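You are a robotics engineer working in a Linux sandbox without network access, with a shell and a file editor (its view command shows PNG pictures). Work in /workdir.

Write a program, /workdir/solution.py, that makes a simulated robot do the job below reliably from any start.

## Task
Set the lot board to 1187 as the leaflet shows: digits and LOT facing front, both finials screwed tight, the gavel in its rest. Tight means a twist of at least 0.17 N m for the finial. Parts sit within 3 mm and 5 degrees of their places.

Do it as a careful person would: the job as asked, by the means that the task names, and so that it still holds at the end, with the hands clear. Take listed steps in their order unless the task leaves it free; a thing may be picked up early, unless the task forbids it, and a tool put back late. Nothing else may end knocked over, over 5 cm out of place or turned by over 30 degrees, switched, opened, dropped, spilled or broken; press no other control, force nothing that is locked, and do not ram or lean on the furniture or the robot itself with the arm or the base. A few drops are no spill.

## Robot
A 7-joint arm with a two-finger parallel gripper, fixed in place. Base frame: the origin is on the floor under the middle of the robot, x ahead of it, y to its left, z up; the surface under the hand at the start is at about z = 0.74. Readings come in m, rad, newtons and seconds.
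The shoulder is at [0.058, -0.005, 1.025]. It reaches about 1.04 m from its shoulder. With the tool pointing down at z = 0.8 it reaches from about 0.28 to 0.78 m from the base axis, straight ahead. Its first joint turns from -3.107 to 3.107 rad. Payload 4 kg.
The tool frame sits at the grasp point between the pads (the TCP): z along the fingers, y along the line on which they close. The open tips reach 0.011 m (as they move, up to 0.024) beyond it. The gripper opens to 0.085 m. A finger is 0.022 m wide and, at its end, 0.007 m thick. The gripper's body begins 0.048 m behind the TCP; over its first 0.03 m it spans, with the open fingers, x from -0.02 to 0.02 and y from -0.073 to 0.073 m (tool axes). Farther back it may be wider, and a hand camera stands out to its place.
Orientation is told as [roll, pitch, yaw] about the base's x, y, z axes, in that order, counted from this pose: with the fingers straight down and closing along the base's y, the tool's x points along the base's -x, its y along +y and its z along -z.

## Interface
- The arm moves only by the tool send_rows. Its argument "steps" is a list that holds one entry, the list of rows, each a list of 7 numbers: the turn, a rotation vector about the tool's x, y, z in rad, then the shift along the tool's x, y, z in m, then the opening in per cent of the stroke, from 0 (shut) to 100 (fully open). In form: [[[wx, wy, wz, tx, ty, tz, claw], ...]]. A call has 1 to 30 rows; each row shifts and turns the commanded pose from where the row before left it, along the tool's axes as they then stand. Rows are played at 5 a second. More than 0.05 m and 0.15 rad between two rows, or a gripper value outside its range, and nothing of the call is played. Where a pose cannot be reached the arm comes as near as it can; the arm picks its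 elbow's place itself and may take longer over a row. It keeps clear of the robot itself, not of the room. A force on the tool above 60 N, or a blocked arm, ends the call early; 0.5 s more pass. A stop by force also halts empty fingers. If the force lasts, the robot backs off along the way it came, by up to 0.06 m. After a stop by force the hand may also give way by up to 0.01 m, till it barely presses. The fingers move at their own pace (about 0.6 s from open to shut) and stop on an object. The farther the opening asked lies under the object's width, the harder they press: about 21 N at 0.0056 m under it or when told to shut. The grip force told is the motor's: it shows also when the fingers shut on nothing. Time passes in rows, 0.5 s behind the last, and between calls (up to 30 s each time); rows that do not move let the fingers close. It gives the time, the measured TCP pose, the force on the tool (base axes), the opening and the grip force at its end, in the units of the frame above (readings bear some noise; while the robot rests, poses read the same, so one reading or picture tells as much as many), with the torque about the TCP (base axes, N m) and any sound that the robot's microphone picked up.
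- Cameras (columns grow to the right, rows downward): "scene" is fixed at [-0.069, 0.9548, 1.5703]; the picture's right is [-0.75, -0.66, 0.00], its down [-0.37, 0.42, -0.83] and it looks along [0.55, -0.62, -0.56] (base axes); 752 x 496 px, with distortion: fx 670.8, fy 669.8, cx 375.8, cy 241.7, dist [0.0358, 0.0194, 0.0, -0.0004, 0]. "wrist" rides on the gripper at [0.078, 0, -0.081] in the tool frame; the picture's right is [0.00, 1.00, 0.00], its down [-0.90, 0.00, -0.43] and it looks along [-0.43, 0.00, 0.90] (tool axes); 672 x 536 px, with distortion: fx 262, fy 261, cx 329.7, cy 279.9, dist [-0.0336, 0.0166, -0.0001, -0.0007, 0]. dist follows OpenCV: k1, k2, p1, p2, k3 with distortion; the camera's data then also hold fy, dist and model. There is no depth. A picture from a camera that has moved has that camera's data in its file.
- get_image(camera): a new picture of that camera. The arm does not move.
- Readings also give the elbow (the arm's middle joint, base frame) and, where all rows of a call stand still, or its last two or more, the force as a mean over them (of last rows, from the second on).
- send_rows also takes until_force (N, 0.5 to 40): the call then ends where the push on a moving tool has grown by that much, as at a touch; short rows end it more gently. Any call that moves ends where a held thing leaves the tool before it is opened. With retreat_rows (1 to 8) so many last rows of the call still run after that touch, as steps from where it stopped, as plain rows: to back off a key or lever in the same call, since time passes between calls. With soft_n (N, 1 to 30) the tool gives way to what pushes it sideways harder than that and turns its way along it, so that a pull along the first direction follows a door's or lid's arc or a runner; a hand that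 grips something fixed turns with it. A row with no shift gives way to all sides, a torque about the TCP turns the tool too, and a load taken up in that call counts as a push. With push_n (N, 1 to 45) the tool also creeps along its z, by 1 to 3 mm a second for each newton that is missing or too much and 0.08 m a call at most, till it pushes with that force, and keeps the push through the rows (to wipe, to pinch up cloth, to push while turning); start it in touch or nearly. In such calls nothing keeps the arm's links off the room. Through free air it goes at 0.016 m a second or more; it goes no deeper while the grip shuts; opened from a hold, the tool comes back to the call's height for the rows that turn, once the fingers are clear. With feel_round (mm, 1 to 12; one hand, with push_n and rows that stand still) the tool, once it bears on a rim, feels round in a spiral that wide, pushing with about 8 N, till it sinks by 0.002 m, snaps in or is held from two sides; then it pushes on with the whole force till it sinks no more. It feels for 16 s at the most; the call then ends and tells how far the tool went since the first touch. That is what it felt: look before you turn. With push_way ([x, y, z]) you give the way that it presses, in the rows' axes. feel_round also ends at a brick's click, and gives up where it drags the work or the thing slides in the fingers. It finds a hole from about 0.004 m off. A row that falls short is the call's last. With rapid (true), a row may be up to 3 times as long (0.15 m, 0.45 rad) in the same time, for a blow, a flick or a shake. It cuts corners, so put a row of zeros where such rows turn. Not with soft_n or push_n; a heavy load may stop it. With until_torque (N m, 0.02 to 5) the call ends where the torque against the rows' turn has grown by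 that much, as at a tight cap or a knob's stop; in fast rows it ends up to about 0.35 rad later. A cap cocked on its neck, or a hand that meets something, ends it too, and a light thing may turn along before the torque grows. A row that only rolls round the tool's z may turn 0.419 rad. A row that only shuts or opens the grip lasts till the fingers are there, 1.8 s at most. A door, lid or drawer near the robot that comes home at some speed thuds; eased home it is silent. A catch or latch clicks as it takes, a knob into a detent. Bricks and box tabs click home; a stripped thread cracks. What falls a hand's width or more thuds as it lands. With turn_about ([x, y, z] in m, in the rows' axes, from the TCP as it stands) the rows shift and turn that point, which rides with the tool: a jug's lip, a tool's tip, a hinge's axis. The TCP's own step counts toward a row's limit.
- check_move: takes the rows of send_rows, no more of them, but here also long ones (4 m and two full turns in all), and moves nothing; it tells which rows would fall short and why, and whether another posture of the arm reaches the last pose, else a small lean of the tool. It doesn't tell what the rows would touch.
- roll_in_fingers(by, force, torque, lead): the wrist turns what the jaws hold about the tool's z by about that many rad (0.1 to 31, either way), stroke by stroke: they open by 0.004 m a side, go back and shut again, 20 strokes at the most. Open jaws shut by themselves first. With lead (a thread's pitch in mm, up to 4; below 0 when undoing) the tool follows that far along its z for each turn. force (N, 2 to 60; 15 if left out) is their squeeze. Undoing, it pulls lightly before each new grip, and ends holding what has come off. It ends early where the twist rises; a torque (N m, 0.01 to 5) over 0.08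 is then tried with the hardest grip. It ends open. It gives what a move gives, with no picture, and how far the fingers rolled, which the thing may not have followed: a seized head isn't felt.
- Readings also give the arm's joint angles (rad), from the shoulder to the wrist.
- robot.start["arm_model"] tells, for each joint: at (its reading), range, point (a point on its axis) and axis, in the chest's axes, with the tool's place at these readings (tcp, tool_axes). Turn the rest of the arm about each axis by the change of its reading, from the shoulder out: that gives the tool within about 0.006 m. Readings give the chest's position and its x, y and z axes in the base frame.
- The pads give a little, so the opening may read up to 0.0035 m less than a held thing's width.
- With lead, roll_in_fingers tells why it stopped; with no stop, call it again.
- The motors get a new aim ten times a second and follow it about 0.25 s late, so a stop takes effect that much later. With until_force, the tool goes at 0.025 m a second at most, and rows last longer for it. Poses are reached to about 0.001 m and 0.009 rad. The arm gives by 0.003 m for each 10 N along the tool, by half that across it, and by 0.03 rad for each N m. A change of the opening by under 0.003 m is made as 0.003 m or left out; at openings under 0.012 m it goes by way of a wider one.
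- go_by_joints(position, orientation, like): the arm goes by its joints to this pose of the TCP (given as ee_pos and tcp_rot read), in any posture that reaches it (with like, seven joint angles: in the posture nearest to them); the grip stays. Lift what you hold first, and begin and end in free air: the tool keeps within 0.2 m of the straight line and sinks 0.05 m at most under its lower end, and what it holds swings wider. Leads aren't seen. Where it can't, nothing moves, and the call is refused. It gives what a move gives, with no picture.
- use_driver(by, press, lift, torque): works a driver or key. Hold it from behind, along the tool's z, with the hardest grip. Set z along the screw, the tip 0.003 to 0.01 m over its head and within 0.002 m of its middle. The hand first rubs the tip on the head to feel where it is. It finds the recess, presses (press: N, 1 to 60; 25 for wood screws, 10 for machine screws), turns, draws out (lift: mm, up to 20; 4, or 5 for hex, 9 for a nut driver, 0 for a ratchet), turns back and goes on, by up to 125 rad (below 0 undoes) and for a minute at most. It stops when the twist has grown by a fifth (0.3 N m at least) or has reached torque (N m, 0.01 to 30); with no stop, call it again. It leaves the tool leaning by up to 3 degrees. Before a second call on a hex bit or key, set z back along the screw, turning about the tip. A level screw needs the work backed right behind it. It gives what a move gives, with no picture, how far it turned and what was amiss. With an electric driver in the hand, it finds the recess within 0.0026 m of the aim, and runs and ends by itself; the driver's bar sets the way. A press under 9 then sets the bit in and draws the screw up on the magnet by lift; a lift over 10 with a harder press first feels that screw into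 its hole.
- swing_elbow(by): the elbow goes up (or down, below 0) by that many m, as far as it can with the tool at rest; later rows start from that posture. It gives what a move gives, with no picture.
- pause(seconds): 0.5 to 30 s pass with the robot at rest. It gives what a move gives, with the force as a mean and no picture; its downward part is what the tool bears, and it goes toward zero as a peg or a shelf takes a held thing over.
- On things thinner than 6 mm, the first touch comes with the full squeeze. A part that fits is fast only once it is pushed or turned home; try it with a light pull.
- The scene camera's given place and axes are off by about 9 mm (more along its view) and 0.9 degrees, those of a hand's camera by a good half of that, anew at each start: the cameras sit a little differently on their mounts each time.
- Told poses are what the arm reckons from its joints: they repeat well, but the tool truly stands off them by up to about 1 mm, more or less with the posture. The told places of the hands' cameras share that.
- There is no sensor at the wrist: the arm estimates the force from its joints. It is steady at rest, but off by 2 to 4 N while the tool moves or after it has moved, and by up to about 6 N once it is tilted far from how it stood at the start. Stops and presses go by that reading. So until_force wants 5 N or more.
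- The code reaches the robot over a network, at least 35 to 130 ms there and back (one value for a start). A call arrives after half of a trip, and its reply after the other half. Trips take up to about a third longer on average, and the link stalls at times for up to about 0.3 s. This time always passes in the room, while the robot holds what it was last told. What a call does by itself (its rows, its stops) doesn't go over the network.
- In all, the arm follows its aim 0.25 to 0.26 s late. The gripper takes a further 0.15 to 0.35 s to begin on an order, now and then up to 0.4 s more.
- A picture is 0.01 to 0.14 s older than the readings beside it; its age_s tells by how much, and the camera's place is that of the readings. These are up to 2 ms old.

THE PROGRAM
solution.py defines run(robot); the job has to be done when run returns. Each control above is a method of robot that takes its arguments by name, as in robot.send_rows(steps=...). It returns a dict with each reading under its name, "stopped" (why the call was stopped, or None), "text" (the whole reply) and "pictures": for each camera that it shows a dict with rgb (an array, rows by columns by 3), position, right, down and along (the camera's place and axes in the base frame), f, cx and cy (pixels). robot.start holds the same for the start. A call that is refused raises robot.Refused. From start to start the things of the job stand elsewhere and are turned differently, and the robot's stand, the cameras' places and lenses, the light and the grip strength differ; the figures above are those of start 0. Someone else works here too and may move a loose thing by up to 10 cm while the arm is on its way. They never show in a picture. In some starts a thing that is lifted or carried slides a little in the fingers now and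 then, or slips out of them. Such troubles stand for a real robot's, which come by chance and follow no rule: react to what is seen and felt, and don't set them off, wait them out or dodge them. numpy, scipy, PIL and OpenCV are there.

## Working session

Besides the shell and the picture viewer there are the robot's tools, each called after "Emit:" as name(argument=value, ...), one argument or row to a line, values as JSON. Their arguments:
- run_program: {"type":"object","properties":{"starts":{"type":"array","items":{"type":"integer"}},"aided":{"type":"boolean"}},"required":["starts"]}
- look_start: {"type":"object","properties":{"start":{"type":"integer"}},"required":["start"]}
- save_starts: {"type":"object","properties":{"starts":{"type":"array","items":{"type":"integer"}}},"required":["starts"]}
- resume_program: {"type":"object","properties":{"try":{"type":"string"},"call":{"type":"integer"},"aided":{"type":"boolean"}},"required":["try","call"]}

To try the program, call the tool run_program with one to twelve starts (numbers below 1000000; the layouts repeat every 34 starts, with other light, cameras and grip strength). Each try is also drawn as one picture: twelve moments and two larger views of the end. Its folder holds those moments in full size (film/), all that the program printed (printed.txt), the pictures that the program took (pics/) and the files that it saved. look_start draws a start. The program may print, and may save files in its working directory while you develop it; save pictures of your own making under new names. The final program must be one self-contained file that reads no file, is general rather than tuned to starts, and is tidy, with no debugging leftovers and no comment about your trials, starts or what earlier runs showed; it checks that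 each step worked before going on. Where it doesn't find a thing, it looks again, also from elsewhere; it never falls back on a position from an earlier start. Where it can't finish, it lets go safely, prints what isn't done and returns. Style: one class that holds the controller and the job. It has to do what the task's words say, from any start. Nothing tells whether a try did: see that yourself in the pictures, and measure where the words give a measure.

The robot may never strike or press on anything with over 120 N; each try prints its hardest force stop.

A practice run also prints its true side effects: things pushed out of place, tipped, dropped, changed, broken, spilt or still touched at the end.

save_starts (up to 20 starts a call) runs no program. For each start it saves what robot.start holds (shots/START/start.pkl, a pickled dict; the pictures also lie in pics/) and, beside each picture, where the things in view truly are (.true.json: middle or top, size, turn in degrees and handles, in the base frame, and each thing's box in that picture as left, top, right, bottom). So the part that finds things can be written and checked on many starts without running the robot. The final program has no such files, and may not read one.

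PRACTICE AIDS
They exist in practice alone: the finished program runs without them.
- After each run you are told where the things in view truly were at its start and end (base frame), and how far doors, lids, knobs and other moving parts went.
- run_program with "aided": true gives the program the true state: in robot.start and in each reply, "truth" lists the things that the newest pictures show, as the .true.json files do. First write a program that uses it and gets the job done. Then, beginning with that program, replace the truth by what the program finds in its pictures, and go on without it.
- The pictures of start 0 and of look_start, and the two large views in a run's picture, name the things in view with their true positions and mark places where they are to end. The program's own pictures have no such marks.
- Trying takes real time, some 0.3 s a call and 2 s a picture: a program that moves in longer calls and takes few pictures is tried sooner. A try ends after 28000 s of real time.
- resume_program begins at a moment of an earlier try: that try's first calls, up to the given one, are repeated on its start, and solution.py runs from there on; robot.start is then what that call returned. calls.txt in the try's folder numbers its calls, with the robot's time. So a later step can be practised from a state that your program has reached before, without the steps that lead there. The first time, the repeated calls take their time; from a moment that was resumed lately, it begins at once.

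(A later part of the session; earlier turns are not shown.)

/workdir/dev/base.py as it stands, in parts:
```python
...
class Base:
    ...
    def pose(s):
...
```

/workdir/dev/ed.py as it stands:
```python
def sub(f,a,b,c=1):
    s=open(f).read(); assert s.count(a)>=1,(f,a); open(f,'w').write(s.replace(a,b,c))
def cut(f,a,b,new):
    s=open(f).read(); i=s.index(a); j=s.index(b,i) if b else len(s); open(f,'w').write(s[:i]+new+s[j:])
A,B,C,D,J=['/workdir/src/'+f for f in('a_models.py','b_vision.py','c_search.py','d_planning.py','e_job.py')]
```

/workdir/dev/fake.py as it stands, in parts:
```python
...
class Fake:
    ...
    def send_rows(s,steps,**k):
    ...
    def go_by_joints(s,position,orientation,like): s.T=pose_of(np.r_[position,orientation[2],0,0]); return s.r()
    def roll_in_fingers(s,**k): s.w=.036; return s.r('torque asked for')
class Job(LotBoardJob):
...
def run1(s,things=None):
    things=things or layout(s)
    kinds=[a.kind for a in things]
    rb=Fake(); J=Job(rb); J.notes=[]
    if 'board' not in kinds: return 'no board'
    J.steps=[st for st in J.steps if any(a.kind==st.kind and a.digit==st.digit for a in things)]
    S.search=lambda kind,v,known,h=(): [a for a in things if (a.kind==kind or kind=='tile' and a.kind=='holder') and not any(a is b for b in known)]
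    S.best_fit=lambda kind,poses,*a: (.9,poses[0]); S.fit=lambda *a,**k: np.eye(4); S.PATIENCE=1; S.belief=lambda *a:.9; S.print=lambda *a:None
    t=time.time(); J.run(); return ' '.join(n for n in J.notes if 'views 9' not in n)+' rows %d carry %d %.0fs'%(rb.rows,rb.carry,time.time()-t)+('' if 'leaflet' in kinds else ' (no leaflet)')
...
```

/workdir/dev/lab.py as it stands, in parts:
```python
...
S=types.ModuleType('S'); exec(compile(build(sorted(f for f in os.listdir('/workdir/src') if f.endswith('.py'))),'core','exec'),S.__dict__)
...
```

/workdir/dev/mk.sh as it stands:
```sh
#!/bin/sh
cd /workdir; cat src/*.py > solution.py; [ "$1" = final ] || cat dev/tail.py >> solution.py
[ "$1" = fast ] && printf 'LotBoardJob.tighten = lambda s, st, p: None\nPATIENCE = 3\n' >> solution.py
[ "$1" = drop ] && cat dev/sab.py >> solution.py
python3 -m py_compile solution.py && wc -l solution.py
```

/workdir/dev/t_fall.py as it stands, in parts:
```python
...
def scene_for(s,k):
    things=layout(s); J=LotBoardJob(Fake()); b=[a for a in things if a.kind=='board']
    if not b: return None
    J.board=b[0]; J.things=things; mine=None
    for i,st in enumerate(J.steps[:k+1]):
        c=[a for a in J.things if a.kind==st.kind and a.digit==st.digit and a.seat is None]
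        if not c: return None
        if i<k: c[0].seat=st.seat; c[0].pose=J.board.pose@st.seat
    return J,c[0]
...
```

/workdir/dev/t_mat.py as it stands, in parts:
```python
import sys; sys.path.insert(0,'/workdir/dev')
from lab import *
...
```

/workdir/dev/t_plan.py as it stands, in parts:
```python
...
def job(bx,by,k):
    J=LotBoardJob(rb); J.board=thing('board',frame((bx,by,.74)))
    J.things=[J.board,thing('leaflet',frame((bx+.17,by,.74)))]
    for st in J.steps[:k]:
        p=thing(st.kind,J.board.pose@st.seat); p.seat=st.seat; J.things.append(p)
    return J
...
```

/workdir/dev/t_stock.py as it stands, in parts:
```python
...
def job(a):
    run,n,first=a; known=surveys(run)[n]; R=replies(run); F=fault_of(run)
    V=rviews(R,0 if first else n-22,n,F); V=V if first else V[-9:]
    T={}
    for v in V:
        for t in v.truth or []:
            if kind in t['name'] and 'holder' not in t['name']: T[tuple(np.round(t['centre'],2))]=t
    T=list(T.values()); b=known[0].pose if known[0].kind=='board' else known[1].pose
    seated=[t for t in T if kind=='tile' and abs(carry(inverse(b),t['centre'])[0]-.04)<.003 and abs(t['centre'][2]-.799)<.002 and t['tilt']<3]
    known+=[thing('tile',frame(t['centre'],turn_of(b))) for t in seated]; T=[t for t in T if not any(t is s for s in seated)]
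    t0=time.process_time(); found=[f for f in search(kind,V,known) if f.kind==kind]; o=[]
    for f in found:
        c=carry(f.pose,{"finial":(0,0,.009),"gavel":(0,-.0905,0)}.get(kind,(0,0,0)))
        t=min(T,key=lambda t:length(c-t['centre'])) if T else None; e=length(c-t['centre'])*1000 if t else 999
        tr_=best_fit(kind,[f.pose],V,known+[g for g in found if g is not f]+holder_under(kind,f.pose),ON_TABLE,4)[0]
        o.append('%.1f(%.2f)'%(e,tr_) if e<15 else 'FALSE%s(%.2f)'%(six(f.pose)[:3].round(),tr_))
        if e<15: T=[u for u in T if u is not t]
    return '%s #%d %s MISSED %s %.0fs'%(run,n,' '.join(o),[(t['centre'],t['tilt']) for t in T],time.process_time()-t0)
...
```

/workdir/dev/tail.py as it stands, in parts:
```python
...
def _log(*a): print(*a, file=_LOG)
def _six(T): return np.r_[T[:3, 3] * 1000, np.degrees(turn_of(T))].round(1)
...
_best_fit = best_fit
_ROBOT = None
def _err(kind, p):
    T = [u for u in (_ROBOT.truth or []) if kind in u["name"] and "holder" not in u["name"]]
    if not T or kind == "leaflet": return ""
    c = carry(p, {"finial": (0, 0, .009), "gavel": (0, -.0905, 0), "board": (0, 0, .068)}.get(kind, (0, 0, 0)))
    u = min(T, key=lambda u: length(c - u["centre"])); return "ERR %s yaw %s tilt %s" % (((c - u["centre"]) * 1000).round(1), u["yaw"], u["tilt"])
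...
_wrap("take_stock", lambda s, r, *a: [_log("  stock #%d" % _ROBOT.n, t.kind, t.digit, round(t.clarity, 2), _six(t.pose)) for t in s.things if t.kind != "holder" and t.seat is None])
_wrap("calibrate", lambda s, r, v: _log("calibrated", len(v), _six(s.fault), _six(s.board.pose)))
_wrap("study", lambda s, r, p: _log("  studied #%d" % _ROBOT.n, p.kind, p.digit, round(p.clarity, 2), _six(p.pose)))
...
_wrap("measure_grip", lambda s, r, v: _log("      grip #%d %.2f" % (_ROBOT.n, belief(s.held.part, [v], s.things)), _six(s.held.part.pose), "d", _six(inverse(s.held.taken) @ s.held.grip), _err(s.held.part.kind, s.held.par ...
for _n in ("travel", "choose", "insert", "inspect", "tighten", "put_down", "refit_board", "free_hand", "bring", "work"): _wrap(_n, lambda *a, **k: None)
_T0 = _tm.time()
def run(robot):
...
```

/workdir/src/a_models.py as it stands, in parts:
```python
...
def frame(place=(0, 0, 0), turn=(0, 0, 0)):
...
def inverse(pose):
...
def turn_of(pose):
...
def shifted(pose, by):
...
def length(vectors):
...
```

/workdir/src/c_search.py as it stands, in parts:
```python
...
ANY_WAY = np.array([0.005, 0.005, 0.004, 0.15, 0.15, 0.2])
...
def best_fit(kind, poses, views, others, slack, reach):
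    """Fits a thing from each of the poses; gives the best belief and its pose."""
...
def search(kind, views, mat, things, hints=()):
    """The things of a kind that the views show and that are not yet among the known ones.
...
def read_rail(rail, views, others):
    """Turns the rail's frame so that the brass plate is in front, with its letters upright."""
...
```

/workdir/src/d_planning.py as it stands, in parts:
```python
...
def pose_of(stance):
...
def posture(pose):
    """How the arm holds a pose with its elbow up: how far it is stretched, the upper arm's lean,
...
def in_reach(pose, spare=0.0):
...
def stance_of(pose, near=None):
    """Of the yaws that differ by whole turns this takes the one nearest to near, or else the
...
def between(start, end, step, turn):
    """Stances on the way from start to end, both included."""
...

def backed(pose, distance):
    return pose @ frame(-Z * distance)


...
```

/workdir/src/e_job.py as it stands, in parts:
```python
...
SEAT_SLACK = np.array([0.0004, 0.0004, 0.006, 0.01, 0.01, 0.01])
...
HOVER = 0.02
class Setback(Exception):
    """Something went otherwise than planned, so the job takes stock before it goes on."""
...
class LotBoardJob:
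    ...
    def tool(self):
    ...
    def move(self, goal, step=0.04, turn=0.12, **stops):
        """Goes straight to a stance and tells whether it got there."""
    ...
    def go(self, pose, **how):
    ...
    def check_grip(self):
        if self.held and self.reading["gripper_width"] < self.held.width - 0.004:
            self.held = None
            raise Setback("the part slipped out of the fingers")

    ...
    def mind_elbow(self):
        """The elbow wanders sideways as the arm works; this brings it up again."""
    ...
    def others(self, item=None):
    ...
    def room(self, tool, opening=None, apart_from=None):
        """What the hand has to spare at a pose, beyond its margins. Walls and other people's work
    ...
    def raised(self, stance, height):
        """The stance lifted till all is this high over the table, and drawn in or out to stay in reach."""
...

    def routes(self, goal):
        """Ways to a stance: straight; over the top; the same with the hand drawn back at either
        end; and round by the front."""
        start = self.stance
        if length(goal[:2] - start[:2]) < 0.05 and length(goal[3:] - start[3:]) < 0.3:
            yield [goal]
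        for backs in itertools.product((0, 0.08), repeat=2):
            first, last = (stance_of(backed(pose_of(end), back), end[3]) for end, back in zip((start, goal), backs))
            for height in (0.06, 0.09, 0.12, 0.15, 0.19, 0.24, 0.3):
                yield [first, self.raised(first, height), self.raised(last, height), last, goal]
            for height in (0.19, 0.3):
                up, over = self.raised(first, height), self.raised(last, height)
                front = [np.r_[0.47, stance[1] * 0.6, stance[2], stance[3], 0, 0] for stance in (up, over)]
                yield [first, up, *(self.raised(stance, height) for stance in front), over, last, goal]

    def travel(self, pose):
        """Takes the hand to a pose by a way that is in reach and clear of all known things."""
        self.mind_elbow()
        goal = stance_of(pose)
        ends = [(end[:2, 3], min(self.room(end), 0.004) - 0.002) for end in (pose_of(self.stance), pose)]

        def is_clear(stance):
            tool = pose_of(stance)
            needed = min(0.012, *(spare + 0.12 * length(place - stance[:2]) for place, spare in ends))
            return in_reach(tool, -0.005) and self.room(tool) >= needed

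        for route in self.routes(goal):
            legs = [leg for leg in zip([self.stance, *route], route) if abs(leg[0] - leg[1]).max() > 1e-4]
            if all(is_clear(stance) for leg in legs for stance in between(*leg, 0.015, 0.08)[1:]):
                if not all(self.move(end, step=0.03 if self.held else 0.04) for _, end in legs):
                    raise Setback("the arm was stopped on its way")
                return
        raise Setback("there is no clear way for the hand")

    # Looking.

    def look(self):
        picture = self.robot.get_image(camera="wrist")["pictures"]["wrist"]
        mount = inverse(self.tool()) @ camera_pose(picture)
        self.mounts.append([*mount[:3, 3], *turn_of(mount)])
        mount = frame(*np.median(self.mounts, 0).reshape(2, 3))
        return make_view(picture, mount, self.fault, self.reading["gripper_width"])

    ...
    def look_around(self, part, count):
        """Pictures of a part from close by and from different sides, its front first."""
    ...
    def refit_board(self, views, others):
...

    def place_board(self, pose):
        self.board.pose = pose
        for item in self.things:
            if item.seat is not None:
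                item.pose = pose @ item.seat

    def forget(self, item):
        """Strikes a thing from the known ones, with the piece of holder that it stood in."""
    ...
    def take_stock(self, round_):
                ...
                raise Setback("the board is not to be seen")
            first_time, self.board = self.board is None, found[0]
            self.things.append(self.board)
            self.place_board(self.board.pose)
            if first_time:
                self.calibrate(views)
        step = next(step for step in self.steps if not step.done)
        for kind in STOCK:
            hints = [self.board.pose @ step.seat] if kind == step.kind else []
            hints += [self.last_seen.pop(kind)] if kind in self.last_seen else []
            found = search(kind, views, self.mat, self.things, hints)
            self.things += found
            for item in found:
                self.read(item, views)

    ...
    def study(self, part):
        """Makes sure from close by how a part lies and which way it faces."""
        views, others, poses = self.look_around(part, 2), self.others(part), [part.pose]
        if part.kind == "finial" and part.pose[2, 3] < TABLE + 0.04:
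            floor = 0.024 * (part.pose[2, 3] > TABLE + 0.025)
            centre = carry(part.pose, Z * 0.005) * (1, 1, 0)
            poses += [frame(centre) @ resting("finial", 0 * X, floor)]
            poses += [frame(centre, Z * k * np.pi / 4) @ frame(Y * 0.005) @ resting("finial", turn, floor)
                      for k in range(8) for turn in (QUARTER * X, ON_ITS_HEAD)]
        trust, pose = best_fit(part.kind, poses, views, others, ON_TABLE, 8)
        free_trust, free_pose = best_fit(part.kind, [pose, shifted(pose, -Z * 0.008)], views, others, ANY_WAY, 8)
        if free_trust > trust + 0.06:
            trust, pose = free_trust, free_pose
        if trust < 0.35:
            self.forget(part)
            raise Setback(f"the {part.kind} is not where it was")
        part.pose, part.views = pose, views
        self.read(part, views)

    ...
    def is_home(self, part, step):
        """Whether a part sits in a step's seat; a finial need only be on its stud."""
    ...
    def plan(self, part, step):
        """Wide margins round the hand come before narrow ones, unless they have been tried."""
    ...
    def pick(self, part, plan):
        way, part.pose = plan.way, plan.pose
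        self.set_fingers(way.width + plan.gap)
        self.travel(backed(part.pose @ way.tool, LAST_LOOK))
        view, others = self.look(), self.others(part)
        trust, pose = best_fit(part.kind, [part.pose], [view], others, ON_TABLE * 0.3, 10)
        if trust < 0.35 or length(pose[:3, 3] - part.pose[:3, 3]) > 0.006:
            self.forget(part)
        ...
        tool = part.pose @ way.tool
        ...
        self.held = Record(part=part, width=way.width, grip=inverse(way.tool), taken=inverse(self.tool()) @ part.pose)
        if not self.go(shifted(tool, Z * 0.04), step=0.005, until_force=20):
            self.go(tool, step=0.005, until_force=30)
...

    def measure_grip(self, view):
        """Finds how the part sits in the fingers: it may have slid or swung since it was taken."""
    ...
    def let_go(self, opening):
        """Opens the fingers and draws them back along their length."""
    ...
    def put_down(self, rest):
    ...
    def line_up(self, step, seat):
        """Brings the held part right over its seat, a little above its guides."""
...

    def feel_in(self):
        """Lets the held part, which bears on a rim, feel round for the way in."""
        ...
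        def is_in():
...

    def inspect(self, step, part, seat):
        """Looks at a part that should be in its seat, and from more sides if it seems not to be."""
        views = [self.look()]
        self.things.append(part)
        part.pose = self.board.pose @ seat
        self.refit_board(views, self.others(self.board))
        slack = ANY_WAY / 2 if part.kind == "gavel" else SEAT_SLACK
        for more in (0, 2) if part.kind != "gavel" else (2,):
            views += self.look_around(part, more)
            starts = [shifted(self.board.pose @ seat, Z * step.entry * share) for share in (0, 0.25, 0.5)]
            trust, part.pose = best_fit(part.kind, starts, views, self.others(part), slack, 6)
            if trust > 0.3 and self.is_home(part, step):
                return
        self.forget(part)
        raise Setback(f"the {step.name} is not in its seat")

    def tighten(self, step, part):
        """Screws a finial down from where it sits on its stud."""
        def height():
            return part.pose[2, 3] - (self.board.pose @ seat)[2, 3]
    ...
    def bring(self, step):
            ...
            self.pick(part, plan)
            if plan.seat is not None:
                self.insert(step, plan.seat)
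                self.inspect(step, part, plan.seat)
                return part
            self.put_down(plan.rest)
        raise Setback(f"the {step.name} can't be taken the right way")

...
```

```bash
cd /workdir && cat > /tmp/e3.py <<'EOF'
import sys; sys.path.insert(0,'/workdir/dev')
from ed import *
sub(J,'''        free_trust, free_pose = best_fit(part.kind, [pose, shifted(pose, -Z * 0.008)], views, others, ANY_WAY, 8)
''','''        poses = [pose, shifted(pose, -Z * 0.008)]
        if part.kind == "gavel":
            poses += [shifted(pose @ frame(turn=Y * roll), Z * 0.01) for roll in (-1.2, -0.6, 0.6, 1.2)]
        free_trust, free_pose = best_fit(part.kind, poses, views, others, ANY_WAY, 8)
''')
# hints and last seen
sub(J,'''        if self.held and self.reading["gripper_width"] < self.held.width - 0.004:
            self.held = None
''','''        if self.held and self.reading["gripper_width"] < self.held.width - 0.004:
            self.last_seen[self.held.part.kind], self.held = self.tool() @ self.held.grip, None
''')
sub(J,'''            hints = [self.board.pose @ step.seat] if kind == step.kind else []
''','''            hints = self.over_seat(step.seat, step.entry, (0, 0.4, 0.8)) if kind == step.kind else []
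''')
sub(J,'''    def place_board(self, pose):''','''    def over_seat(self, seat, height, shares):
        """The poses of a part at some shares of a height over its seat."""
        return [shifted(self.board.pose @ seat, Z * height * share) for share in shares]

    def place_board(self, pose):''')
cut(J,'''        if not self.go(shifted(tool, Z * 0.04), step=0.005, until_force=20):''','    def measure_grip','''
    def lift(self, gap):
        start, held = pose_of(self.stance), self.held
        if not self.go(shifted(start, Z * 0.04), step=0.005, until_force=20):
            self.go(start, step=0.005, until_force=30)
            self.let_go(held.width + gap)
            raise Setback(f"the {held.part.kind} is stuck")

''')
cut(J,'    def feel_in(self):','    def inspect','''    def off_seat(self, seat):
        """The held part's pose as seen from a seat."""
        return inverse(self.board.pose @ seat) @ self.tool() @ self.held.grip

    def is_caught(self, step, seat):
        """Whether the part that has just been gripped hangs in its guides."""
        off = self.off_seat(seat)
        return length(off[:2, 3]) < 0.005 and 0 < off[2, 3] < step.entry and length(turn_of(off)) < 0.15

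    def feel_in(self, step, seat):
        """Lets the held part, where it bears on a rim, feel round for the way in; tells whether it is in."""
        for _ in range(3):
            if self.off_seat(seat)[2, 3] > step.engaged:
                self.reading = self.robot.send_rows(steps=[[[0] * 7] * 3], push_n=7, feel_round=3,
                                                    push_way=(-self.tool()[2, :3]).tolist())
                self.stance = stance_of(self.tool(), self.stance[3])
                self.check_grip()
        return self.off_seat(seat)[2, 3] < step.engaged

    def insert(self, step, seat):
        """Lowers the held part into its seat."""
        self.travel(shifted(self.board.pose @ seat, Z * (step.entry + 0.004 + HOVER)) @ inverse(self.held.grip))
        for _ in range(3):
            self.line_up(step, seat)
            top = self.stance[2] + HOVER
            down = self.stance - np.r_[Z * (step.entry + 0.004), 0, 0, 0]
            self.move(down, step=0.001 if step.entry < 0.02 else 0.002, until_force=8)
            if self.feel_in(step, seat):
                return
            self.move(np.r_[self.stance[:2], top, self.stance[3:]], step=0.005)
        raise Setback(f"the {step.name} won't go in")

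''')
sub(J,'''            if plan.seat is not None:
                self.insert(step, plan.seat)
                self.inspect(step, part, plan.seat)
                return part
            self.put_down(plan.rest)
''','''            if plan.seat is None:
                self.lift(plan.gap)
                self.put_down(plan.rest)
                continue
            if not (self.is_caught(step, plan.seat) and self.feel_in(step, plan.seat)):
                self.lift(plan.gap)
                self.insert(step, plan.seat)
            self.let_go(self.held.width + 0.012)
            self.inspect(step, part, plan.seat)
            return part
''')
cut(J,'    def inspect','    def tighten','''    def inspect(self, step, part, seat):
        """Looks at a part that should be in its seat, and from more sides if it seems not to be."""
        views = [self.look()]
        self.things.append(part)
        part.pose = self.board.pose @ seat
        self.refit_board(views, self.others(self.board))
        slack = ANY_WAY / 2 if part.kind == "gavel" else SEAT_SLACK
        for more in {"gavel": (2,), "rail": (1, 2)}.get(part.kind, (0, 2)):
            views += self.look_around(part, more)
            starts = self.over_seat(seat, step.entry, (0, 0.25, 0.5))
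            trust, part.pose = best_fit(part.kind, starts, views, self.others(part), slack, 6)
            if part.kind == "rail":
                read_rail(part, views, self.others(part))
            if trust > 0.3 and self.is_home(part, step):
                return
        self.forget(part)
        raise Setback(f"the {step.name} is not in its seat")

''')
EOF
python3 /tmp/e3.py; grep -n "    def pick" -A32 src/e_job.py; grep -n "feel\|push_n\|sank\|It felt\|felt" runs/023_start*/log.txt | head -20
```

```text
439:    def pick(self, part, plan):
440-        way, part.pose = plan.way, plan.pose
441-        self.set_fingers(way.width + plan.gap)
442-        self.travel(backed(part.pose @ way.tool, LAST_LOOK))
443-        view, others = self.look(), self.others(part)
444-        trust, pose = best_fit(part.kind, [part.pose], [view], others, ON_TABLE * 0.3, 10)
445-        if trust < 0.35 or length(pose[:3, 3] - part.pose[:3, 3]) > 0.006:
446-            self.forget(part)
447-            raise Setback(f"the {part.kind} has moved")
448-        part.pose = best_fit(part.kind, [part.pose], [view, *part.views], others, ON_TABLE * 0.3, 3)[1]
449-        tool = part.pose @ way.tool
450-        self.go(backed(tool, 0.035))
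451-        if not self.go(tool, step=0.004, until_force=9):
452-            self.go(backed(tool, LAST_LOOK), step=0.01)
453-            raise Setback(f"the fingers met something beside the {part.kind}")
454-        self.set_fingers(0)
455-        self.things = self.others(part)
456-        if abs(self.reading["gripper_width"] - way.width) > 0.004:
457-            self.let_go(way.width + plan.gap)
458-            raise Setback(f"the fingers missed the {part.kind}")
459-        self.held = Record(part=part, width=way.width, grip=inverse(way.tool), taken=inverse(self.tool()) @ part.pose)
460-
461-    def lift(self, gap):
462-        start, held = pose_of(self.stance), self.held
463-        if not self.go(shifted(start, Z * 0.04), step=0.005, until_force=20):
464-            self.go(start, step=0.005, until_force=30)
465-            self.let_go(held.width + gap)
466-            raise Setback(f"the {held.part.kind} is stuck")
467-
468-    def measure_grip(self, view):
469-        """Finds how the part sits in the fingers: it may have slid or swung since it was taken."""
470-        tool, part = view.hand.pose, self.held.part
471-        across = np.cross(tool[:3, 1], Z) / length(np.cross(tool[:3, 1], Z))
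runs/023_start0/log.txt:101:   #142 send_rows the tool went since the first touch: [0.0001, 0.0001, -0.026] | stopped in row 3: it sank and bears again, or is held from two sides; the commanded pose is now the measured one [0.7, -0.8, 0.9] [0.11, 0.19, 0.06] 0.026
runs/023_start1/log.txt:73:   #103 send_rows the tool went since the first touch: [0.0003, -0.0005, -0.0354] | stopped in row 3: it sank and bears again, or is held from two sides; the commanded pose is now the measured one [1.4, -0.8, 2.0] [-0.09, 0.24, 0.06] 0.0099
runs/023_start23/log.txt:70:   #108 send_rows the tool went since the first touch: [-0.0017, -0.0012, 0.0004] | stopped in row 3: it sank and bears again, or is held from two sides; the commanded pose is now the measured one [0.5, -0.6, -0.2] [0.12, -0.06, 0.07] 0.0099
runs/023_start23/log.txt:128:   #180 send_rows the tool went since the first touch: [-0.0001, -0.0012, -0.0302] | stopped in row 3: it sank and bears again, or is held from two sides; the commanded pose is now the measured one [1.7, 0.7, 0.3] [-0.04, 0.38, -0.04] 0.0259
runs/023_start23/log.txt:198:   #280 send_rows the tool went since the first touch: [-0.0011, 0.0001, -0.0043] | stopped in row 3: it sank and bears again, or is held from two sides; the commanded pose is now the measured one [0.8, 0.9, 1.7] [-0.29, 0.2, -0.04] 0.0237
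runs/023_start24/log.txt:99:   #138 send_rows the tool went since the first touch: [0.0, -0.0004, -0.0287] | stopped in row 3: it sank and bears again, or is held from two sides; the commanded pose is now the measured one [-1.0, 0.7, 1.3] [-0.05, 0.06, 0.06] 0.026
runs/023_start24/log.txt:117:   #161 send_rows the tool went since the first touch: [-0.0004, -0.0008, -0.004] | stopped in row 3: it sank and bears again, or is held from two sides; the commanded pose is now the measured one [1.8, -0.9, 1.4] [0.13, 0.13, 0.11] 0.0235
runs/023_start24/log.txt:141:   #193 send_rows the tool went since the first touch: [-0.0006, -0.0001, -0.0036] | stopped in row 3: it sank and bears again, or is held from two sides; the commanded pose is now the measured one [0.0, -0.5, 1.8] [-0.04, -0.03, 0.04] 0.0232
runs/023_start26/log.txt:35:   #52 send_rows the tool went since the first touch: [-0.0008, 0.0004, -0.0355] | stopped in row 3: it sank and bears again, or is held from two sides; the commanded pose is now the measured one [-0.6, 3.2, 1.7] [-0.55, 0.16, 0.16] 0.01
runs/023_start26/log.txt:92:   #123 send_rows the tool went since the first touch: [-0.0024, -0.0005, -0.037] | stopped in row 3: it sank and bears again, or is held from two sides; the commanded pose is now the measured one [-1.0, 4.2, 1.5] [-0.49, -0.05, 0.2] 0.01
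runs/023_start26/log.txt:140:   #190 send_rows the tool went since the first touch: [-0.0012, 0.0007, -0.0044] | stopped in row 3: it sank and bears again, or is held from two sides; the commanded pose is now the measured one [-0.7, 2.0, 2.0] [-0.21, 0.16, 0.15] 0.024
runs/023_start26/log.txt:164:   #222 send_rows the tool went since the first touch: [-0.0014, -0.0002, -0.0046] | stopped in row 3: it sank and bears again, or is held from two sides; the commanded pose is now the measured one [-1.7, 3.0, 0.6] [-0.32, -0.21, 0.05] 0.0236
runs/023_start27/log.txt:101:   #144 send_rows the tool went since the first touch: [0.0005, 0.0001, -0.0249] | stopped in row 3: it sank and bears again, or is held from two sides; the commanded pose is now the measured one [0.5, -2.1, 3.9] [0.24, 0.06, 0.17] 0.026
runs/023_start27/log.txt:119:   #167 send_rows the tool went since the first touch: [-0.0001, 0.0, -0.0007] | stopped in row 3: it sank and bears again, or is held from two sides; the commanded pose is now the measured one [0.4, -0.1, 1.4] [-0.44, -0.04, -0.04] 0.024
runs/023_start29/log.txt:100:   #141 send_rows the tool went since the first touch: [-0.0012, 0.0007, -0.011] | stopped in row 3: it sank and bears again, or is held from two sides; the commanded pose is now the measured one [2.3, 1.3, 2.3] [-0.15, 0.22, 0.04] 0.0261
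runs/023_start29/log.txt:107:   #147 send_rows the tool went since the first touch: [-0.0002, 0.0013, -0.0413] | stopped in row 3: it sank and bears again, or is held from two sides; the commanded pose is now the measured one [1.7, -1.2, 0.2] [0.01, 0.26, 0.14] 0.0261
runs/023_start3/log.txt:84:   #116 send_rows the tool went since the first touch: [-0.0007, -0.0002, -0.0353] | stopped in row 3: it sank and bears again, or is held from two sides; the commanded pose is now the measured one [0.2, 0.0, 2.3] [0.07, 0.08, 0.12] 0.01
runs/023_start30/log.txt:33:   #51 send_rows the tool went since the first touch: [0.0003, 0.0006, -0.032] | stopped in row 3: it sank and bears again, or is held from two sides; the commanded pose is now the measured one [0.8, 3.1, -1.5] [-0.56, -0.05, 0.11] 0.01
runs/023_start31/log.txt:112:   #163 send_rows the tool went since the first touch: [-0.0007, 0.0, -0.035] | stopped in row 3: it sank and bears again, or is held from two sides; the commanded pose is now the measured one [0.6, 0.7, 1.1] [-0.16, 0.19, -0.18] 0.01
runs/023_start31/log.txt:192:   #284 send_rows the tool went since the first touch: [-0.0004, -0.0005, -0.004] | stopped in row 3: it sank and bears again, or is held from two sides; the commanded pose is now the measured one [0.7, -0.5, 0.1] [0.11, 0.2, 0.13] 0.0236
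```

```bash
cd /workdir && cat > /tmp/e4.py <<'EOF'
import sys; sys.path.insert(0,'/workdir/dev')
from ed import *
cut(J,'    def is_caught','    def insert','''    def is_in(self, step, seat):
        return self.off_seat(seat)[2, 3] < step.engaged

    def is_caught(self, step, seat):
        """Whether the part that has just been gripped hangs at the top of its guides."""
        off = self.off_seat(seat)
        return length(off[:2, 3]) < 0.005 and step.engaged < off[2, 3] < step.entry and length(turn_of(off)) < 0.15

    def feel_in(self, step, seat):
        """Lets the held part, which bears on a rim, feel round for the way in; tells whether it found it."""
        for _ in range(3):
            self.reading = self.robot.send_rows(steps=[[[0] * 7] * 3], push_n=7, feel_round=3,
                                                push_way=(-self.tool()[2, :3]).tolist())
            self.stance = stance_of(self.tool(), self.stance[3])
            self.check_grip()
            if self.is_in(step, seat):
                return True
        return False

''')
sub(J,'''            self.move(down, step=0.001 if step.entry < 0.02 else 0.002, until_force=8)
            if self.feel_in(step, seat):
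''','''            smooth = self.move(down, step=0.001 if step.entry < 0.02 else 0.002, until_force=8)
            if smooth and self.is_in(step, seat) or self.feel_in(step, seat):
''')
sub('/workdir/dev/fake.py',"S.search=lambda kind,v,known,h=():","bp=next(a for a in things if a.kind=='board').pose[:2,3]; S.find_mat=lambda v: bp+np.array([[-.33,-.6],[.43,.575]]); S.read_rail=lambda *a:None\n    S.search=lambda kind,v,mat,known,h=():")
sub('/workdir/dev/t_fall.py',"J.board=b[0];","J.board=b[0]; J.mat=b[0].pose[:2,3]+np.array([[-.33,-.6],[.43,.575]]);")
sub('/workdir/dev/t_plan.py',"    J.things=[J.board,","    J.mat=np.array([bx,by])+np.array([[-.33,-.6],[.43,.575]]); J.things=[J.board,")
sub('/workdir/dev/t_stock.py',"search(kind,V,known)","search(kind,V,b[:2,3]+np.array([[-.33,-.6],[.43,.575]]),known)")
sub('/workdir/dev/tail.py','"travel", "choose",','"travel", "lift", "choose",')
sub('/workdir/dev/tail.py','_log("calibrated", len(v), _six(s.fault), _six(s.board.pose))','_log("calibrated", len(v), _six(s.fault), _six(s.board.pose), "mat", (s.mat - s.board.pose[:2, 3]).ravel())')
EOF
python3 /tmp/e4.py; dev/mk.sh; (python3 dev/fake.py $(seq 0 16) > /tmp/f1.txt 2>&1 & python3 dev/fake.py $(seq 17 33) > /tmp/f2.txt 2>&1; wait); cat /tmp/f1.txt /tmp/f2.txt
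```

```text
1625 solution.py
Traceback (most recent call last):
  File "/workdir/dev/fake.py", line 63, in <module>
    for s in map(int,sys.argv[1:]) if sys.argv[1:] else range(34): print(s,run1(s),flush=True)
                                                                           ~~~~^^^
  File "/workdir/dev/fake.py", line 61, in run1
    t=time.time(); J.run(); return ' '.join(n for n in J.notes if 'views 9' not in n)+' rows %d carry %d %.0fs'%(rb.rows,rb.carry,time.time()-t)+('' if 'leaflet' in kinds else ' (no leaflet)')
                   ~~~~~^^
  File "core", line 1547, in run
  File "/workdir/dev/fake.py", line 49, in attempt
    try: a(*k)
         ~^^^^
  File "core", line 1538, in work
  File "core", line 1507, in carry_out
  File "core", line 1461, in tighten
  File "core", line 1475, in screw
KeyError: 'fingers rolled'
Traceback (most recent call last):
  File "/workdir/dev/fake.py", line 63, in <module>
    for s in map(int,sys.argv[1:]) if sys.argv[1:] else range(34): print(s,run1(s),flush=True)
                                                                           ~~~~^^^
  File "/workdir/dev/fake.py", line 61, in run1
    t=time.time(); J.run(); return ' '.join(n for n in J.notes if 'views 9' not in n)+' rows %d carry %d %.0fs'%(rb.rows,rb.carry,time.time()-t)+('' if 'leaflet' in kinds else ' (no leaflet)')
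                   ~~~~~^^
  File "core", line 1547, in run
  File "/workdir/dev/fake.py", line 49, in attempt
    try: a(*k)
         ~^^^^
  File "core", line 1538, in work
  File "core", line 1507, in carry_out
  File "core", line 1461, in tighten
  File "core", line 1475, in screw
KeyError: 'fingers rolled'
```

```bash
cd /workdir && sed -i "s/return s.r('torque asked for')/return {**s.r('torque asked for'),'stopped':'x'}/" dev/fake.py; (python3 dev/fake.py $(seq 0 16) > /tmp/f1.txt 2>&1 & python3 dev/fake.py $(seq 17 33) > /tmp/f2.txt 2>&1; wait); cat /tmp/f1.txt /tmp/f2.txt
```

```text
0 t0>0 t8>8 t24>24 t0>0 r0>0 f0>0 f0>0 g14>13 rows 882 carry 390 7s
1 t0>0 t0>0 t16>15 t0>0 r0>0 f0>0 f34>43R f0>0 g14>13 rows 1016 carry 420 9s
2 t0>0 t0>0 t15>15 t0>0 r0>0 f0>0 f0>0 g14>13 rows 912 carry 402 7s
3 t0>0 t0>0 t0>0 t0>0 r0>0 f24>24 f0>0 g14>13 rows 913 carry 387 7s
4 t0>0 t0>0 t8>8 t0>0 r0>0 f0>0 f8>58R f0>0 g14>13 rows 1067 carry 456 8s
5 no board
6 t0>0 t0>0 t0>0 t0>0 r0>0 f0>0 f0>0R f34>43R f0>0 g3>3R g14>13 rows 1187 carry 538 17s
7 no board
8 t0>0 t0>0 t8>8 t0>0 r0>0 f11>55R f0>0 f0>0 g14>13 rows 1031 carry 437 9s
9 t0>0 t8>8 t24>24 t0>0 r0>0 f0>0 f14>55R f0>0 g14>13 rows 1025 carry 466 7s
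10 t0>0 t0>0 t15>15 t0>0 r0>0 f0>0 f0>0 g14>13 rows 868 carry 380 6s
11 no board
12 t0>0 t0>0 t8>8 t0>0 r0>0 f11>55R f0>0 f34>43R SETBACK there is no clear way for the hand @study/look_around/travel SETBACK there is no clear way for the hand @study/look_around/travel rows 1039 carry 396 13s
13 t0>0 t0>0 t8>8 t0>0 r0>0 f24>53R f0>0 f34>43R f0>0 g14>13 rows 1100 carry 503 10s
14 no board
15 t0>0 t0>0 t0>0 t0>0 r0>0 f11>55R f0>0 f0>0 g14>13 rows 986 carry 430 9s
16 t0>0 t0>0 t0>0 t0>0 r0>0 f34>43R f0>0 f34>43R f0>0 g3>3R g10>10R g14>13 rows 1331 carry 585 13s
17 t0>0 t0>0 t0>0 t0>0 r0>0 f24>53R f0>0 f24>24 g14>13 rows 985 carry 437 9s
18 t0>0 t0>0 t8>8 t0>0 r0>0 f12>12R f34>43R f0>0 f12>12 g14>13 rows 1147 carry 499 15s
19 t0>0 t0>0 t7>8 t0>0 r0>0 f12>12 f17>58R f0>0 g14>13 rows 999 carry 456 7s
20 t0>0 t0>0 t7>8 t0>0 r0>0 f0>0 f0>0 g14>13 rows 889 carry 400 6s
21 t0>0 t0>0 t0>0 t0>0 r0>0 f0>58R f0>0 f12>12 g14>13 rows 970 carry 437 8s
22 t0>0 t0>0 t15>15 t0>0 r0>0 f11>55R f12>11 f34>43R f0>0 g14>13 rows 1061 carry 470 9s
23 t0>0 t0>0 t0>0 t0>0 r0>0 f11>55R f0>0 f0>58R f0>0 g3>3R g14>13 rows 1144 carry 505 12s
24 t0>0 t0>0 t0>0 t0>0 r0>0 f0>0 f0>0 g14>13 rows 867 carry 391 7s
25 no board
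26 t0>0 t0>0 t16>15 t0>0 r0>0 f34>43R f0>0 f0>0 g14>13 rows 946 carry 412 8s
27 t0>0 t0>0 t16>15 t0>0 r0>0 f0>0 f12>12 g14>13 rows 899 carry 382 7s
28 t0>0 t0>0 t15>15 t0>0 r0>0!!! f11>55R f0>0 f0>0 g14>13 rows 1103 carry 454 11s
29 t0>0 t0>0 t0>0 t0>0 r0>0 f14>55R f0>0 f12>12 g14>13 rows 1058 carry 476 9s
30 t0>0 t0>0 t0>0 t0>0 r0>0 f0>0 f34>43R f0>0 g14>13 rows 968 carry 433 8s
31 t0>0 t8>8 t31>31R t0>0 t0>0 r0>0 f8>58R SETBACK there is no clear way for the hand @put_down/put_down/travel SETBACK there is no clear way for the hand @put_down/put_down/travel f35>43R f0>0 f0>0 g14>13 rows 1259 carry 520 19s
32 t0>0 t0>0 t15>15 t0>0 r0>0 f0>0 f24>42R f0>0 g3>3R g14>13 rows 1094 carry 471 9s
33 t0>0 t0>0 t8>8 t0>0 r0>0 f12>12 f11>55R f0>0 g14>13 rows 1038 carry 444 8s
```

```bash
cd /workdir && cat > /tmp/dbg.py <<'EOF'
import sys; sys.path.insert(0,'/workdir/dev')
from fake import *
tr0=Job.travel
def travel(s,pose):
    try: tr0(s,pose)
    except Setback:
        goal=stance_of(pose); print('FAIL from',s.stance,'to',goal,'rooms',s.room(pose_of(s.stance)),s.room(pose),'mat',s.mat.ravel(), posture(pose_of(s.stance)),posture(pose))
        ends = [(end[:2, 3], min(s.room(end), 0.004) - 0.002) for end in (pose_of(s.stance), pose)]
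        for route in list(s.routes(goal))[::2]:
            for k,leg in enumerate(zip([s.stance,*route],route)):
                bad=[st for st in between(*leg,.015,.08)[1:] if not in_reach(pose_of(st),-.005) or s.room(pose_of(st))<min(0.012, *(spare + 0.12 * length(place - st[:2]) for place, spare in ends))]
                if bad:
                    p=posture(pose_of(bad[0])); print('  leg',k,bad[0],'reach',in_reach(pose_of(bad[0]),-.005),'room %.3f'%s.room(pose_of(bad[0])),{a:round(float(b),2) for a,b in vars(p).items()}); break
        raise SystemExit
Job.travel=travel
run1(int(sys.argv[1]))
EOF
python3 /tmp/dbg.py 12 | cut -c1-420; python3 /tmp/dbg.py 31 | cut -c1-420
```

```text
FAIL from [ 0.35 -0.39  0.93 -7.18 -0.33 -0.44] to [ 0.46 -0.37  0.84 -2.3  -0.    0.  ] rooms 0.028 0.02040233570745192 mat [ 0.2  -0.45  0.96  0.72] namespace(stretch=np.float64(0.3744448284438442), lean=np.float64(0.2964689279192374), bend=np.float64(0.3082475724848569), droop=np.float64(0.219002371793379), roll=np.float64(-5.890569910521527)) namespace(stretch=np.float64(0.5615844400762731), lean=np.float64(0.767
  leg 2 [ 0.39 -0.38  0.9  -5.46 -0.21 -0.28] reach True room 0.004 {'stretch': 0.43, 'lean': 0.43, 'bend': 0.46, 'droop': 0.44, 'roll': -4.45}
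  leg 2 [ 0.39 -0.38  0.91 -5.46 -0.21 -0.28] reach True room 0.004 {'stretch': 0.44, 'lean': 0.4, 'bend': 0.51, 'droop': 0.48, 'roll': -4.45}
  leg 2 [ 0.39 -0.38  0.96 -5.46 -0.21 -0.28] reach True room 0.004 {'stretch': 0.46, 'lean': 0.34, 'bend': 0.64, 'droop': 0.59, 'roll': -4.45}
  leg 1 [ 0.38 -0.41  1.04 -7.18 -0.33 -0.44] reach True room 0.003 {'stretch': 0.46, 'lean': 0.2, 'bend': 0.65, 'droop': 0.57, 'roll': -5.95}
  leg 1 [ 0.38 -0.41  1.04 -7.18 -0.33 -0.44] reach True room 0.003 {'stretch': 0.46, 'lean': 0.2, 'bend': 0.65, 'droop': 0.57, 'roll': -5.95}
  leg 2 [ 0.39 -0.38  0.93 -5.46 -0.21 -0.28] reach True room 0.004 {'stretch': 0.44, 'lean': 0.39, 'bend': 0.55, 'droop': 0.51, 'roll': -4.45}
  leg 2 [ 0.39 -0.38  0.93 -5.46 -0.21 -0.28] reach True room 0.004 {'stretch': 0.44, 'lean': 0.39, 'bend': 0.55, 'droop': 0.51, 'roll': -4.45}
  leg 2 [ 0.39 -0.39  1.01 -5.6  -0.22 -0.3 ] reach True room 0.007 {'stretch': 0.48, 'lean': 0.28, 'bend': 0.78, 'droop': 0.7, 'roll': -4.6}
  leg 2 [ 0.38 -0.36  0.96 -7.18 -0.26 -0.34] reach False room 0.028 {'stretch': 0.41, 'lean': 0.25, 'bend': 0.5, 'droop': 0.47, 'roll': -6.16}
  leg 2 [ 0.39 -0.39  0.95 -5.6  -0.22 -0.3 ] reach True room 0.004 {'stretch': 0.45, 'lean': 0.36, 'bend': 0.6, 'droop': 0.55, 'roll': -4.56}
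  leg 2 [ 0.39 -0.39  0.96 -5.6  -0.22 -0.3 ] reach True room 0.004 {'stretch': 0.46, 'lean': 0.34, 'bend': 0.64, 'droop': 0.59, 'roll': -4.56}
  leg 2 [ 0.39 -0.39  0.98 -5.6  -0.22 -0.3 ] reach True room 0.004 {'stretch': 0.47, 'lean': 0.31, 'bend': 0.71, 'droop': 0.64, 'roll': -4.56}
  leg 1 [ 0.37 -0.42  1.06 -7.18 -0.33 -0.44] reach True room -0.001 {'stretch': 0.47, 'lean': 0.18, 'bend': 0.71, 'droop': 0.62, 'roll': -5.92}
  leg 1 [ 0.37 -0.42  1.06 -7.18 -0.33 -0.44] reach True room -0.001 {'stretch': 0.47, 'lean': 0.18, 'bend': 0.71, 'droop': 0.62, 'roll': -5.92}
  leg 2 [ 0.39 -0.39  0.97 -5.6  -0.22 -0.3 ] reach True room 0.004 {'stretch': 0.47, 'lean': 0.32, 'bend': 0.67, 'droop': 0.62, 'roll': -4.56}
  leg 2 [ 0.39 -0.39  0.97 -5.6  -0.22 -0.3 ] reach True room 0.004 {'stretch': 0.47, 'lean': 0.32, 'bend': 0.67, 'droop': 0.62, 'roll': -4.56}
  leg 2 [ 0.39 -0.39  1.01 -5.6  -0.22 -0.3 ] reach True room 0.004 {'stretch': 0.48, 'lean': 0.28, 'bend': 0.78, 'droop': 0.7, 'roll': -4.58}
  leg 2 [ 0.38 -0.37  1.   -7.18 -0.26 -0.34] reach False room 0.028 {'stretch': 0.44, 'lean': 0.21, 'bend': 0.64, 'droop': 0.59, 'roll': -6.13}
FAIL from [ 0.75 -0.06  0.81 -6.04  0.15  0.04] to [ 0.48  0.06  0.8  -5.24 -0.88  0.51] rooms 0.02139126986710452 0.013826707075545095 mat [ 0.3  -0.5   1.06  0.67] namespace(stretch=np.float64(0.713121603813878), lean=np.float64(1.2313831580214198), bend=np.float64(1.4806790449734297), droop=np.float64(0.9863679424329512), roll=np.float64(-5.8686872732977005)) namespace(stretch=np.float64(0.6262847211895892), lean=
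  leg 2 [ 0.72 -0.05  0.83 -5.94  0.02  0.09] reach True room -0.002 {'stretch': 0.7, 'lean': 1.12, 'bend': 1.45, 'droop': 0.99, 'roll': -5.86}
  leg 2 [ 0.71 -0.05  0.89 -5.94  0.02  0.09] reach True room 0.001 {'stretch': 0.7, 'lean': 1.05, 'bend': 1.55, 'droop': 1.0, 'roll': -5.86}
  leg 2 [ 0.48  0.06  0.95 -5.24 -0.88  0.51] reach False room 0.028 {'stretch': 0.63, 'lean': 0.97, 'bend': 1.97, 'droop': 0.8, 'roll': -5.75}
  leg 2 [ 0.56  0.01  1.07 -5.59 -0.43  0.3 ] reach False room 0.028 {'stretch': 0.68, 'lean': 0.76, 'bend': 1.97, 'droop': 0.86, 'roll': -5.74}
  leg 4 [ 0.48  0.06  1.07 -5.24 -0.68  0.39] reach False room 0.028 {'stretch': 0.64, 'lean': 0.71, 'bend': 2.02, 'droop': 0.8, 'roll': -5.61}
  leg 2 [ 0.71 -0.03  0.86 -5.91 -0.02  0.11] reach True room 0.001 {'stretch': 0.7, 'lean': 1.1, 'bend': 1.53, 'droop': 1.0, 'roll': -5.87}
  leg 2 [ 0.68 -0.02  0.92 -5.88 -0.06  0.13] reach True room 0.009 {'stretch': 0.69, 'lean': 0.99, 'bend': 1.6, 'droop': 1.0, 'roll': -5.87}
  leg 2 [ 0.58  0.06  1.01 -5.53 -0.51  0.34] reach False room 0.028 {'stretch': 0.69, 'lean': 0.93, 'bend': 1.99, 'droop': 0.84, 'roll': -5.77}
  leg 4 [ 0.51  0.12  0.96 -5.24 -0.75  0.43] reach False room 0.028 {'stretch': 0.66, 'lean': 0.98, 'bend': 2.0, 'droop': 0.83, 'roll': -5.73}
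  leg 0 [ 0.75 -0.07  0.89 -6.04  0.15  0.04] reach False room 0.028 {'stretch': 0.73, 'lean': 1.27, 'bend': 1.78, 'droop': 0.97, 'roll': -5.89}
  leg 0 [ 0.75 -0.07  0.89 -6.04  0.15  0.04] reach False room 0.028 {'stretch': 0.73, 'lean': 1.27, 'bend': 1.78, 'droop': 0.97, 'roll': -5.89}
  leg 0 [ 0.75 -0.07  0.89 -6.04  0.15  0.04] reach False room 0.028 {'stretch': 0.73, 'lean': 1.27, 'bend': 1.78, 'droop': 0.97, 'roll': -5.89}
  leg 0 [ 0.75 -0.07  0.89 -6.04  0.15  0.04] reach False room 0.028 {'stretch': 0.73, 'lean': 1.27, 'bend': 1.78, 'droop': 0.97, 'roll': -5.89}
  leg 0 [ 0.75 -0.07  0.89 -6.04  0.15  0.04] reach False room 0.028 {'stretch': 0.73, 'lean': 1.27, 'bend': 1.78, 'droop': 0.97, 'roll': -5.89}
  leg 0 [ 0.75 -0.07  0.89 -6.04  0.15  0.04] reach False room 0.028 {'stretch': 0.73, 'lean': 1.27, 'bend': 1.78, 'droop': 0.97, 'roll': -5.89}
  leg 0 [ 0.75 -0.07  0.89 -6.04  0.15  0.04] reach False room 0.028 {'stretch': 0.73, 'lean': 1.27, 'bend': 1.78, 'droop': 0.97, 'roll': -5.89}
  leg 0 [ 0.75 -0.07  0.89 -6.04  0.15  0.04] reach False room 0.028 {'stretch': 0.73, 'lean': 1.27, 'bend': 1.78, 'droop': 0.97, 'roll': -5.89}
  leg 0 [ 0.75 -0.07  0.89 -6.04  0.15  0.04] reach False room 0.028 {'stretch': 0.73, 'lean': 1.27, 'bend': 1.78, 'droop': 0.97, 'roll': -5.89}
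```

```bash
cd /workdir && cat > /tmp/e5.py <<'EOF'
import sys; sys.path.insert(0,'/workdir/dev')
from ed import *
sub(D,'''def backed(pose, distance):''','''def clear_part(start, end, is_clear):
    """The stances on the straight way from start to end, as far as they are clear."""
    return [start, *itertools.takewhile(is_clear, between(start, end, 0.015, 0.08)[1:])]


def is_open(start, end, is_clear):
    return np.allclose(clear_part(start, end, is_clear)[-1], end)


def detour(start, goal, is_clear):
    """A clear way between two stances, or None. A tree of ways grows from either end till they meet."""
    def grow(tree, aim):
        way = min(tree, key=lambda way: length((way[-1] - aim) * (1, 1, 1, 0.15, 0.3, 0.3)))
        ahead = clear_part(way[-1], aim, is_clear)
        tree += [[*way, stance] for stance in ahead[:0:-4]]
        return [*way, ahead[-1]]

    random, trees = np.random.default_rng(0), [[[start]], [[goal]]]
    for side in (0, 1) * 300:
        aim = start + random.uniform(-0.3, 1.3, 6).clip(0, 1) * (goal - start)
        aim += random.normal((-0.05, 0, 0.12, 0, 0, 0), (0.08, 0.08, 0.08, 0.4, 0.25, 0.25))
        there = grow(trees[side], aim)
        back = grow(trees[1 - side], there[-1])
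        if np.allclose(there[-1], back[-1]):
            rest, way = (there + back[::-1])[::1 - 2 * side], [start]
            while len(rest) > 1:
                skip = next((k for k in range(len(rest) - 1, 1, -1) if is_open(rest[0], rest[k], is_clear)), 1)
                rest = rest[skip:]
                way.append(rest[0])
            return way
    return None


def backed(pose, distance):''')
cut(J,'    def routes','    # Looking.','''    def routes(self, goal):
        """The usual ways to a stance: straight, over the top, and round by the front."""
        start = self.stance
        if length(goal[:2] - start[:2]) < 0.05 and length(goal[3:] - start[3:]) < 0.3:
            yield [start, goal]
        for height in (0.06, 0.09, 0.12, 0.15, 0.19, 0.24, 0.3):
            yield [start, self.raised(start, height), self.raised(goal, height), goal]
        for height in (0.19, 0.3):
            first, last = self.raised(start, height), self.raised(goal, height)
            front = [np.r_[0.47, stance[1] * 0.6, stance[2], stance[3], 0, 0] for stance in (first, last)]
            yield [start, first, *(self.raised(stance, height) for stance in front), last, goal]

    def travel(self, pose):
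        """Takes the hand to a pose by a way that is in reach and clear of all known things."""
        def is_clear(stance):
            tool = pose_of(stance)
            needed = min(0.012, *(spare + 0.12 * length(place - stance[:2]) for place, spare in ends))
            return in_reach(tool, -0.005) and self.room(tool) >= needed

        def legs(route):
            return [leg for leg in zip(route, route[1:]) if abs(leg[0] - leg[1]).max() > 1e-4]

        self.mind_elbow()
        goal = stance_of(pose)
        ends = [(end[:2, 3], min(self.room(end), 0.004) - 0.002) for end in (pose_of(self.stance), pose)]
        usual = (route for route in self.routes(goal) if all(is_open(*leg, is_clear) for leg in legs(route)))
        route = next(usual, None) or detour(self.stance, goal, is_clear)
        if not route:
            raise Setback("there is no clear way for the hand")
        if not all(self.move(end, step=0.03 if self.held else 0.04) for _, end in legs(route)):
            raise Setback("the arm was stopped on its way")

''')
sub('/workdir/dev/fake.py',"    t=time.time(); J.run();","""    def detour_(*a):
        t=time.time(); w=detour(*a); J.notes.append('DETOUR(%s,%.1fs)'%(w and len(w),time.time()-t))
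        if w and os.environ.get('V'): print(np.array(w))
        return w
    S.detour=detour_
    t=time.time(); J.run();""")
sub('/workdir/dev/tail.py','_ROBOT = None\n','''_ROBOT = None
_detour = detour
def detour(*a):
    w = _detour(*a); _log("DETOUR #%d" % _ROBOT.n, w and np.array(w)); return w
''')
EOF
python3 /tmp/e5.py; dev/mk.sh; V=1 python3 dev/fake.py 12 31
```

```text
1659 solution.py
[[ 0.35 -0.39  0.93 -7.18 -0.33 -0.44]
 [ 0.47 -0.28  1.1  -5.   -0.26  0.07]
 [ 0.46 -0.37  0.84 -2.3  -0.    0.  ]]
12 t0>0 t0>0 t8>8 t0>0 r0>0 f11>55R f0>0 f34>43R DETOUR(3,0.3s) f0>0 g14>13 rows 1129 carry 479 12s
[[ 0.75 -0.06  0.81 -6.04  0.15  0.04]
 [ 0.66 -0.25  0.85 -5.3   0.15  0.15]
 [ 0.52 -0.06  0.93 -5.35  0.2  -0.09]
 [ 0.48  0.06  0.8  -5.24 -0.88  0.51]]
31 t0>0 t8>8 t31>31R t0>0 t0>0 r0>0 f8>58R DETOUR(4,0.7s) f0>0 f0>0 g14>13 rows 1112 carry 468 10s
```

```bash
cd /workdir && cat > /tmp/e6.py <<'EOF'
import sys; sys.path.insert(0,'/workdir/dev')
from ed import *
cut(J,'    def travel','    # Looking.','''    def route_to(self, pose):
        """A way to a pose that is in reach and clear of all known things."""
        def is_clear(stance):
            tool = pose_of(stance)
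            needed = min(0.012, *(spare + 0.12 * length(place - stance[:2]) for place, spare in ends))
            return in_reach(tool, -0.005) and self.room(tool) >= needed

        goal = stance_of(pose)
        ends = [(end[:2, 3], min(self.room(end), 0.004) - 0.002) for end in (pose_of(self.stance), pose)]
        for route in self.routes(goal):
            if all(is_open(*leg, is_clear) for leg in zip(route, route[1:])):
                return route
        lifted = [clear_part(end, self.raised(end, 0.1), is_clear)[-1] for end in (self.stance, goal)]
        route = detour(*lifted, is_clear)
        if not route:
            raise Setback("there is no clear way for the hand")
        return [*route, goal]

    def travel(self, pose):
        self.mind_elbow()
        for stance in self.route_to(pose):
            if not np.allclose(stance, self.stance, 0, 1e-4) and not self.move(stance, 0.03 if self.held else 0.04):
                raise Setback("the arm was stopped on its way")

''')
sub(D,"random.normal((-0.05, 0, 0.12, 0, 0, 0)","random.normal((-0.05, 0, 0.07, 0, 0, 0)")
sub(D,'''def is_open(start, end, is_clear):
    return np.allclose(clear_part(start, end, is_clear)[-1], end)
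''','''def is_open(start, end, is_clear):
    return np.allclose(clear_part(start, end, is_clear)[-1], end, 0, 1e-4)
''')
EOF
python3 /tmp/e6.py; dev/mk.sh; V=1 python3 dev/fake.py 12 31; grep -n "def raised" -A10 src/e_job.py
```

```text
1663 solution.py
[[ 0.35 -0.39  0.93 -7.18 -0.33 -0.44]
 [ 0.47 -0.28  1.05 -5.   -0.26  0.07]
 [ 0.46 -0.37  0.86 -2.3  -0.    0.  ]]
12 t0>0 t0>0 t8>8 t0>0 r0>0 f11>55R f0>0 f34>43R DETOUR(3,0.3s) f0>0 g14>13 rows 1130 carry 479 14s
[[ 0.74 -0.06  0.87 -6.04  0.15  0.04]
 [ 0.58 -0.07  1.03 -4.99 -1.16 -0.26]
 [ 0.48  0.06  0.86 -5.24 -0.88  0.51]]
31 t0>0 t8>8 t31>31R t0>0 t0>0 r0>0 f8>58R DETOUR(3,0.5s) f0>0 f0>0 g14>13 rows 1118 carry 474 10s
133:    def raised(self, stance, height):
134-        """The stance lifted till all is this high over the table, and drawn in or out to stay in reach."""
135-        stance = stance.copy()
136-        stance[2] += max(0, TABLE + height - self.body(pose_of(stance))[0][:, 2].min())
137-        for _ in range(30):
138-            arm = posture(pose_of(stance))
139-            stance[:2] *= 0.985 if arm.stretch > 0.722 else 1.02 if arm.lean < 0.18 else 1
140-        return stance
141-
142-    def routes(self, goal):
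143-        """The usual ways to a stance: straight, over the top, and round by the front."""
```

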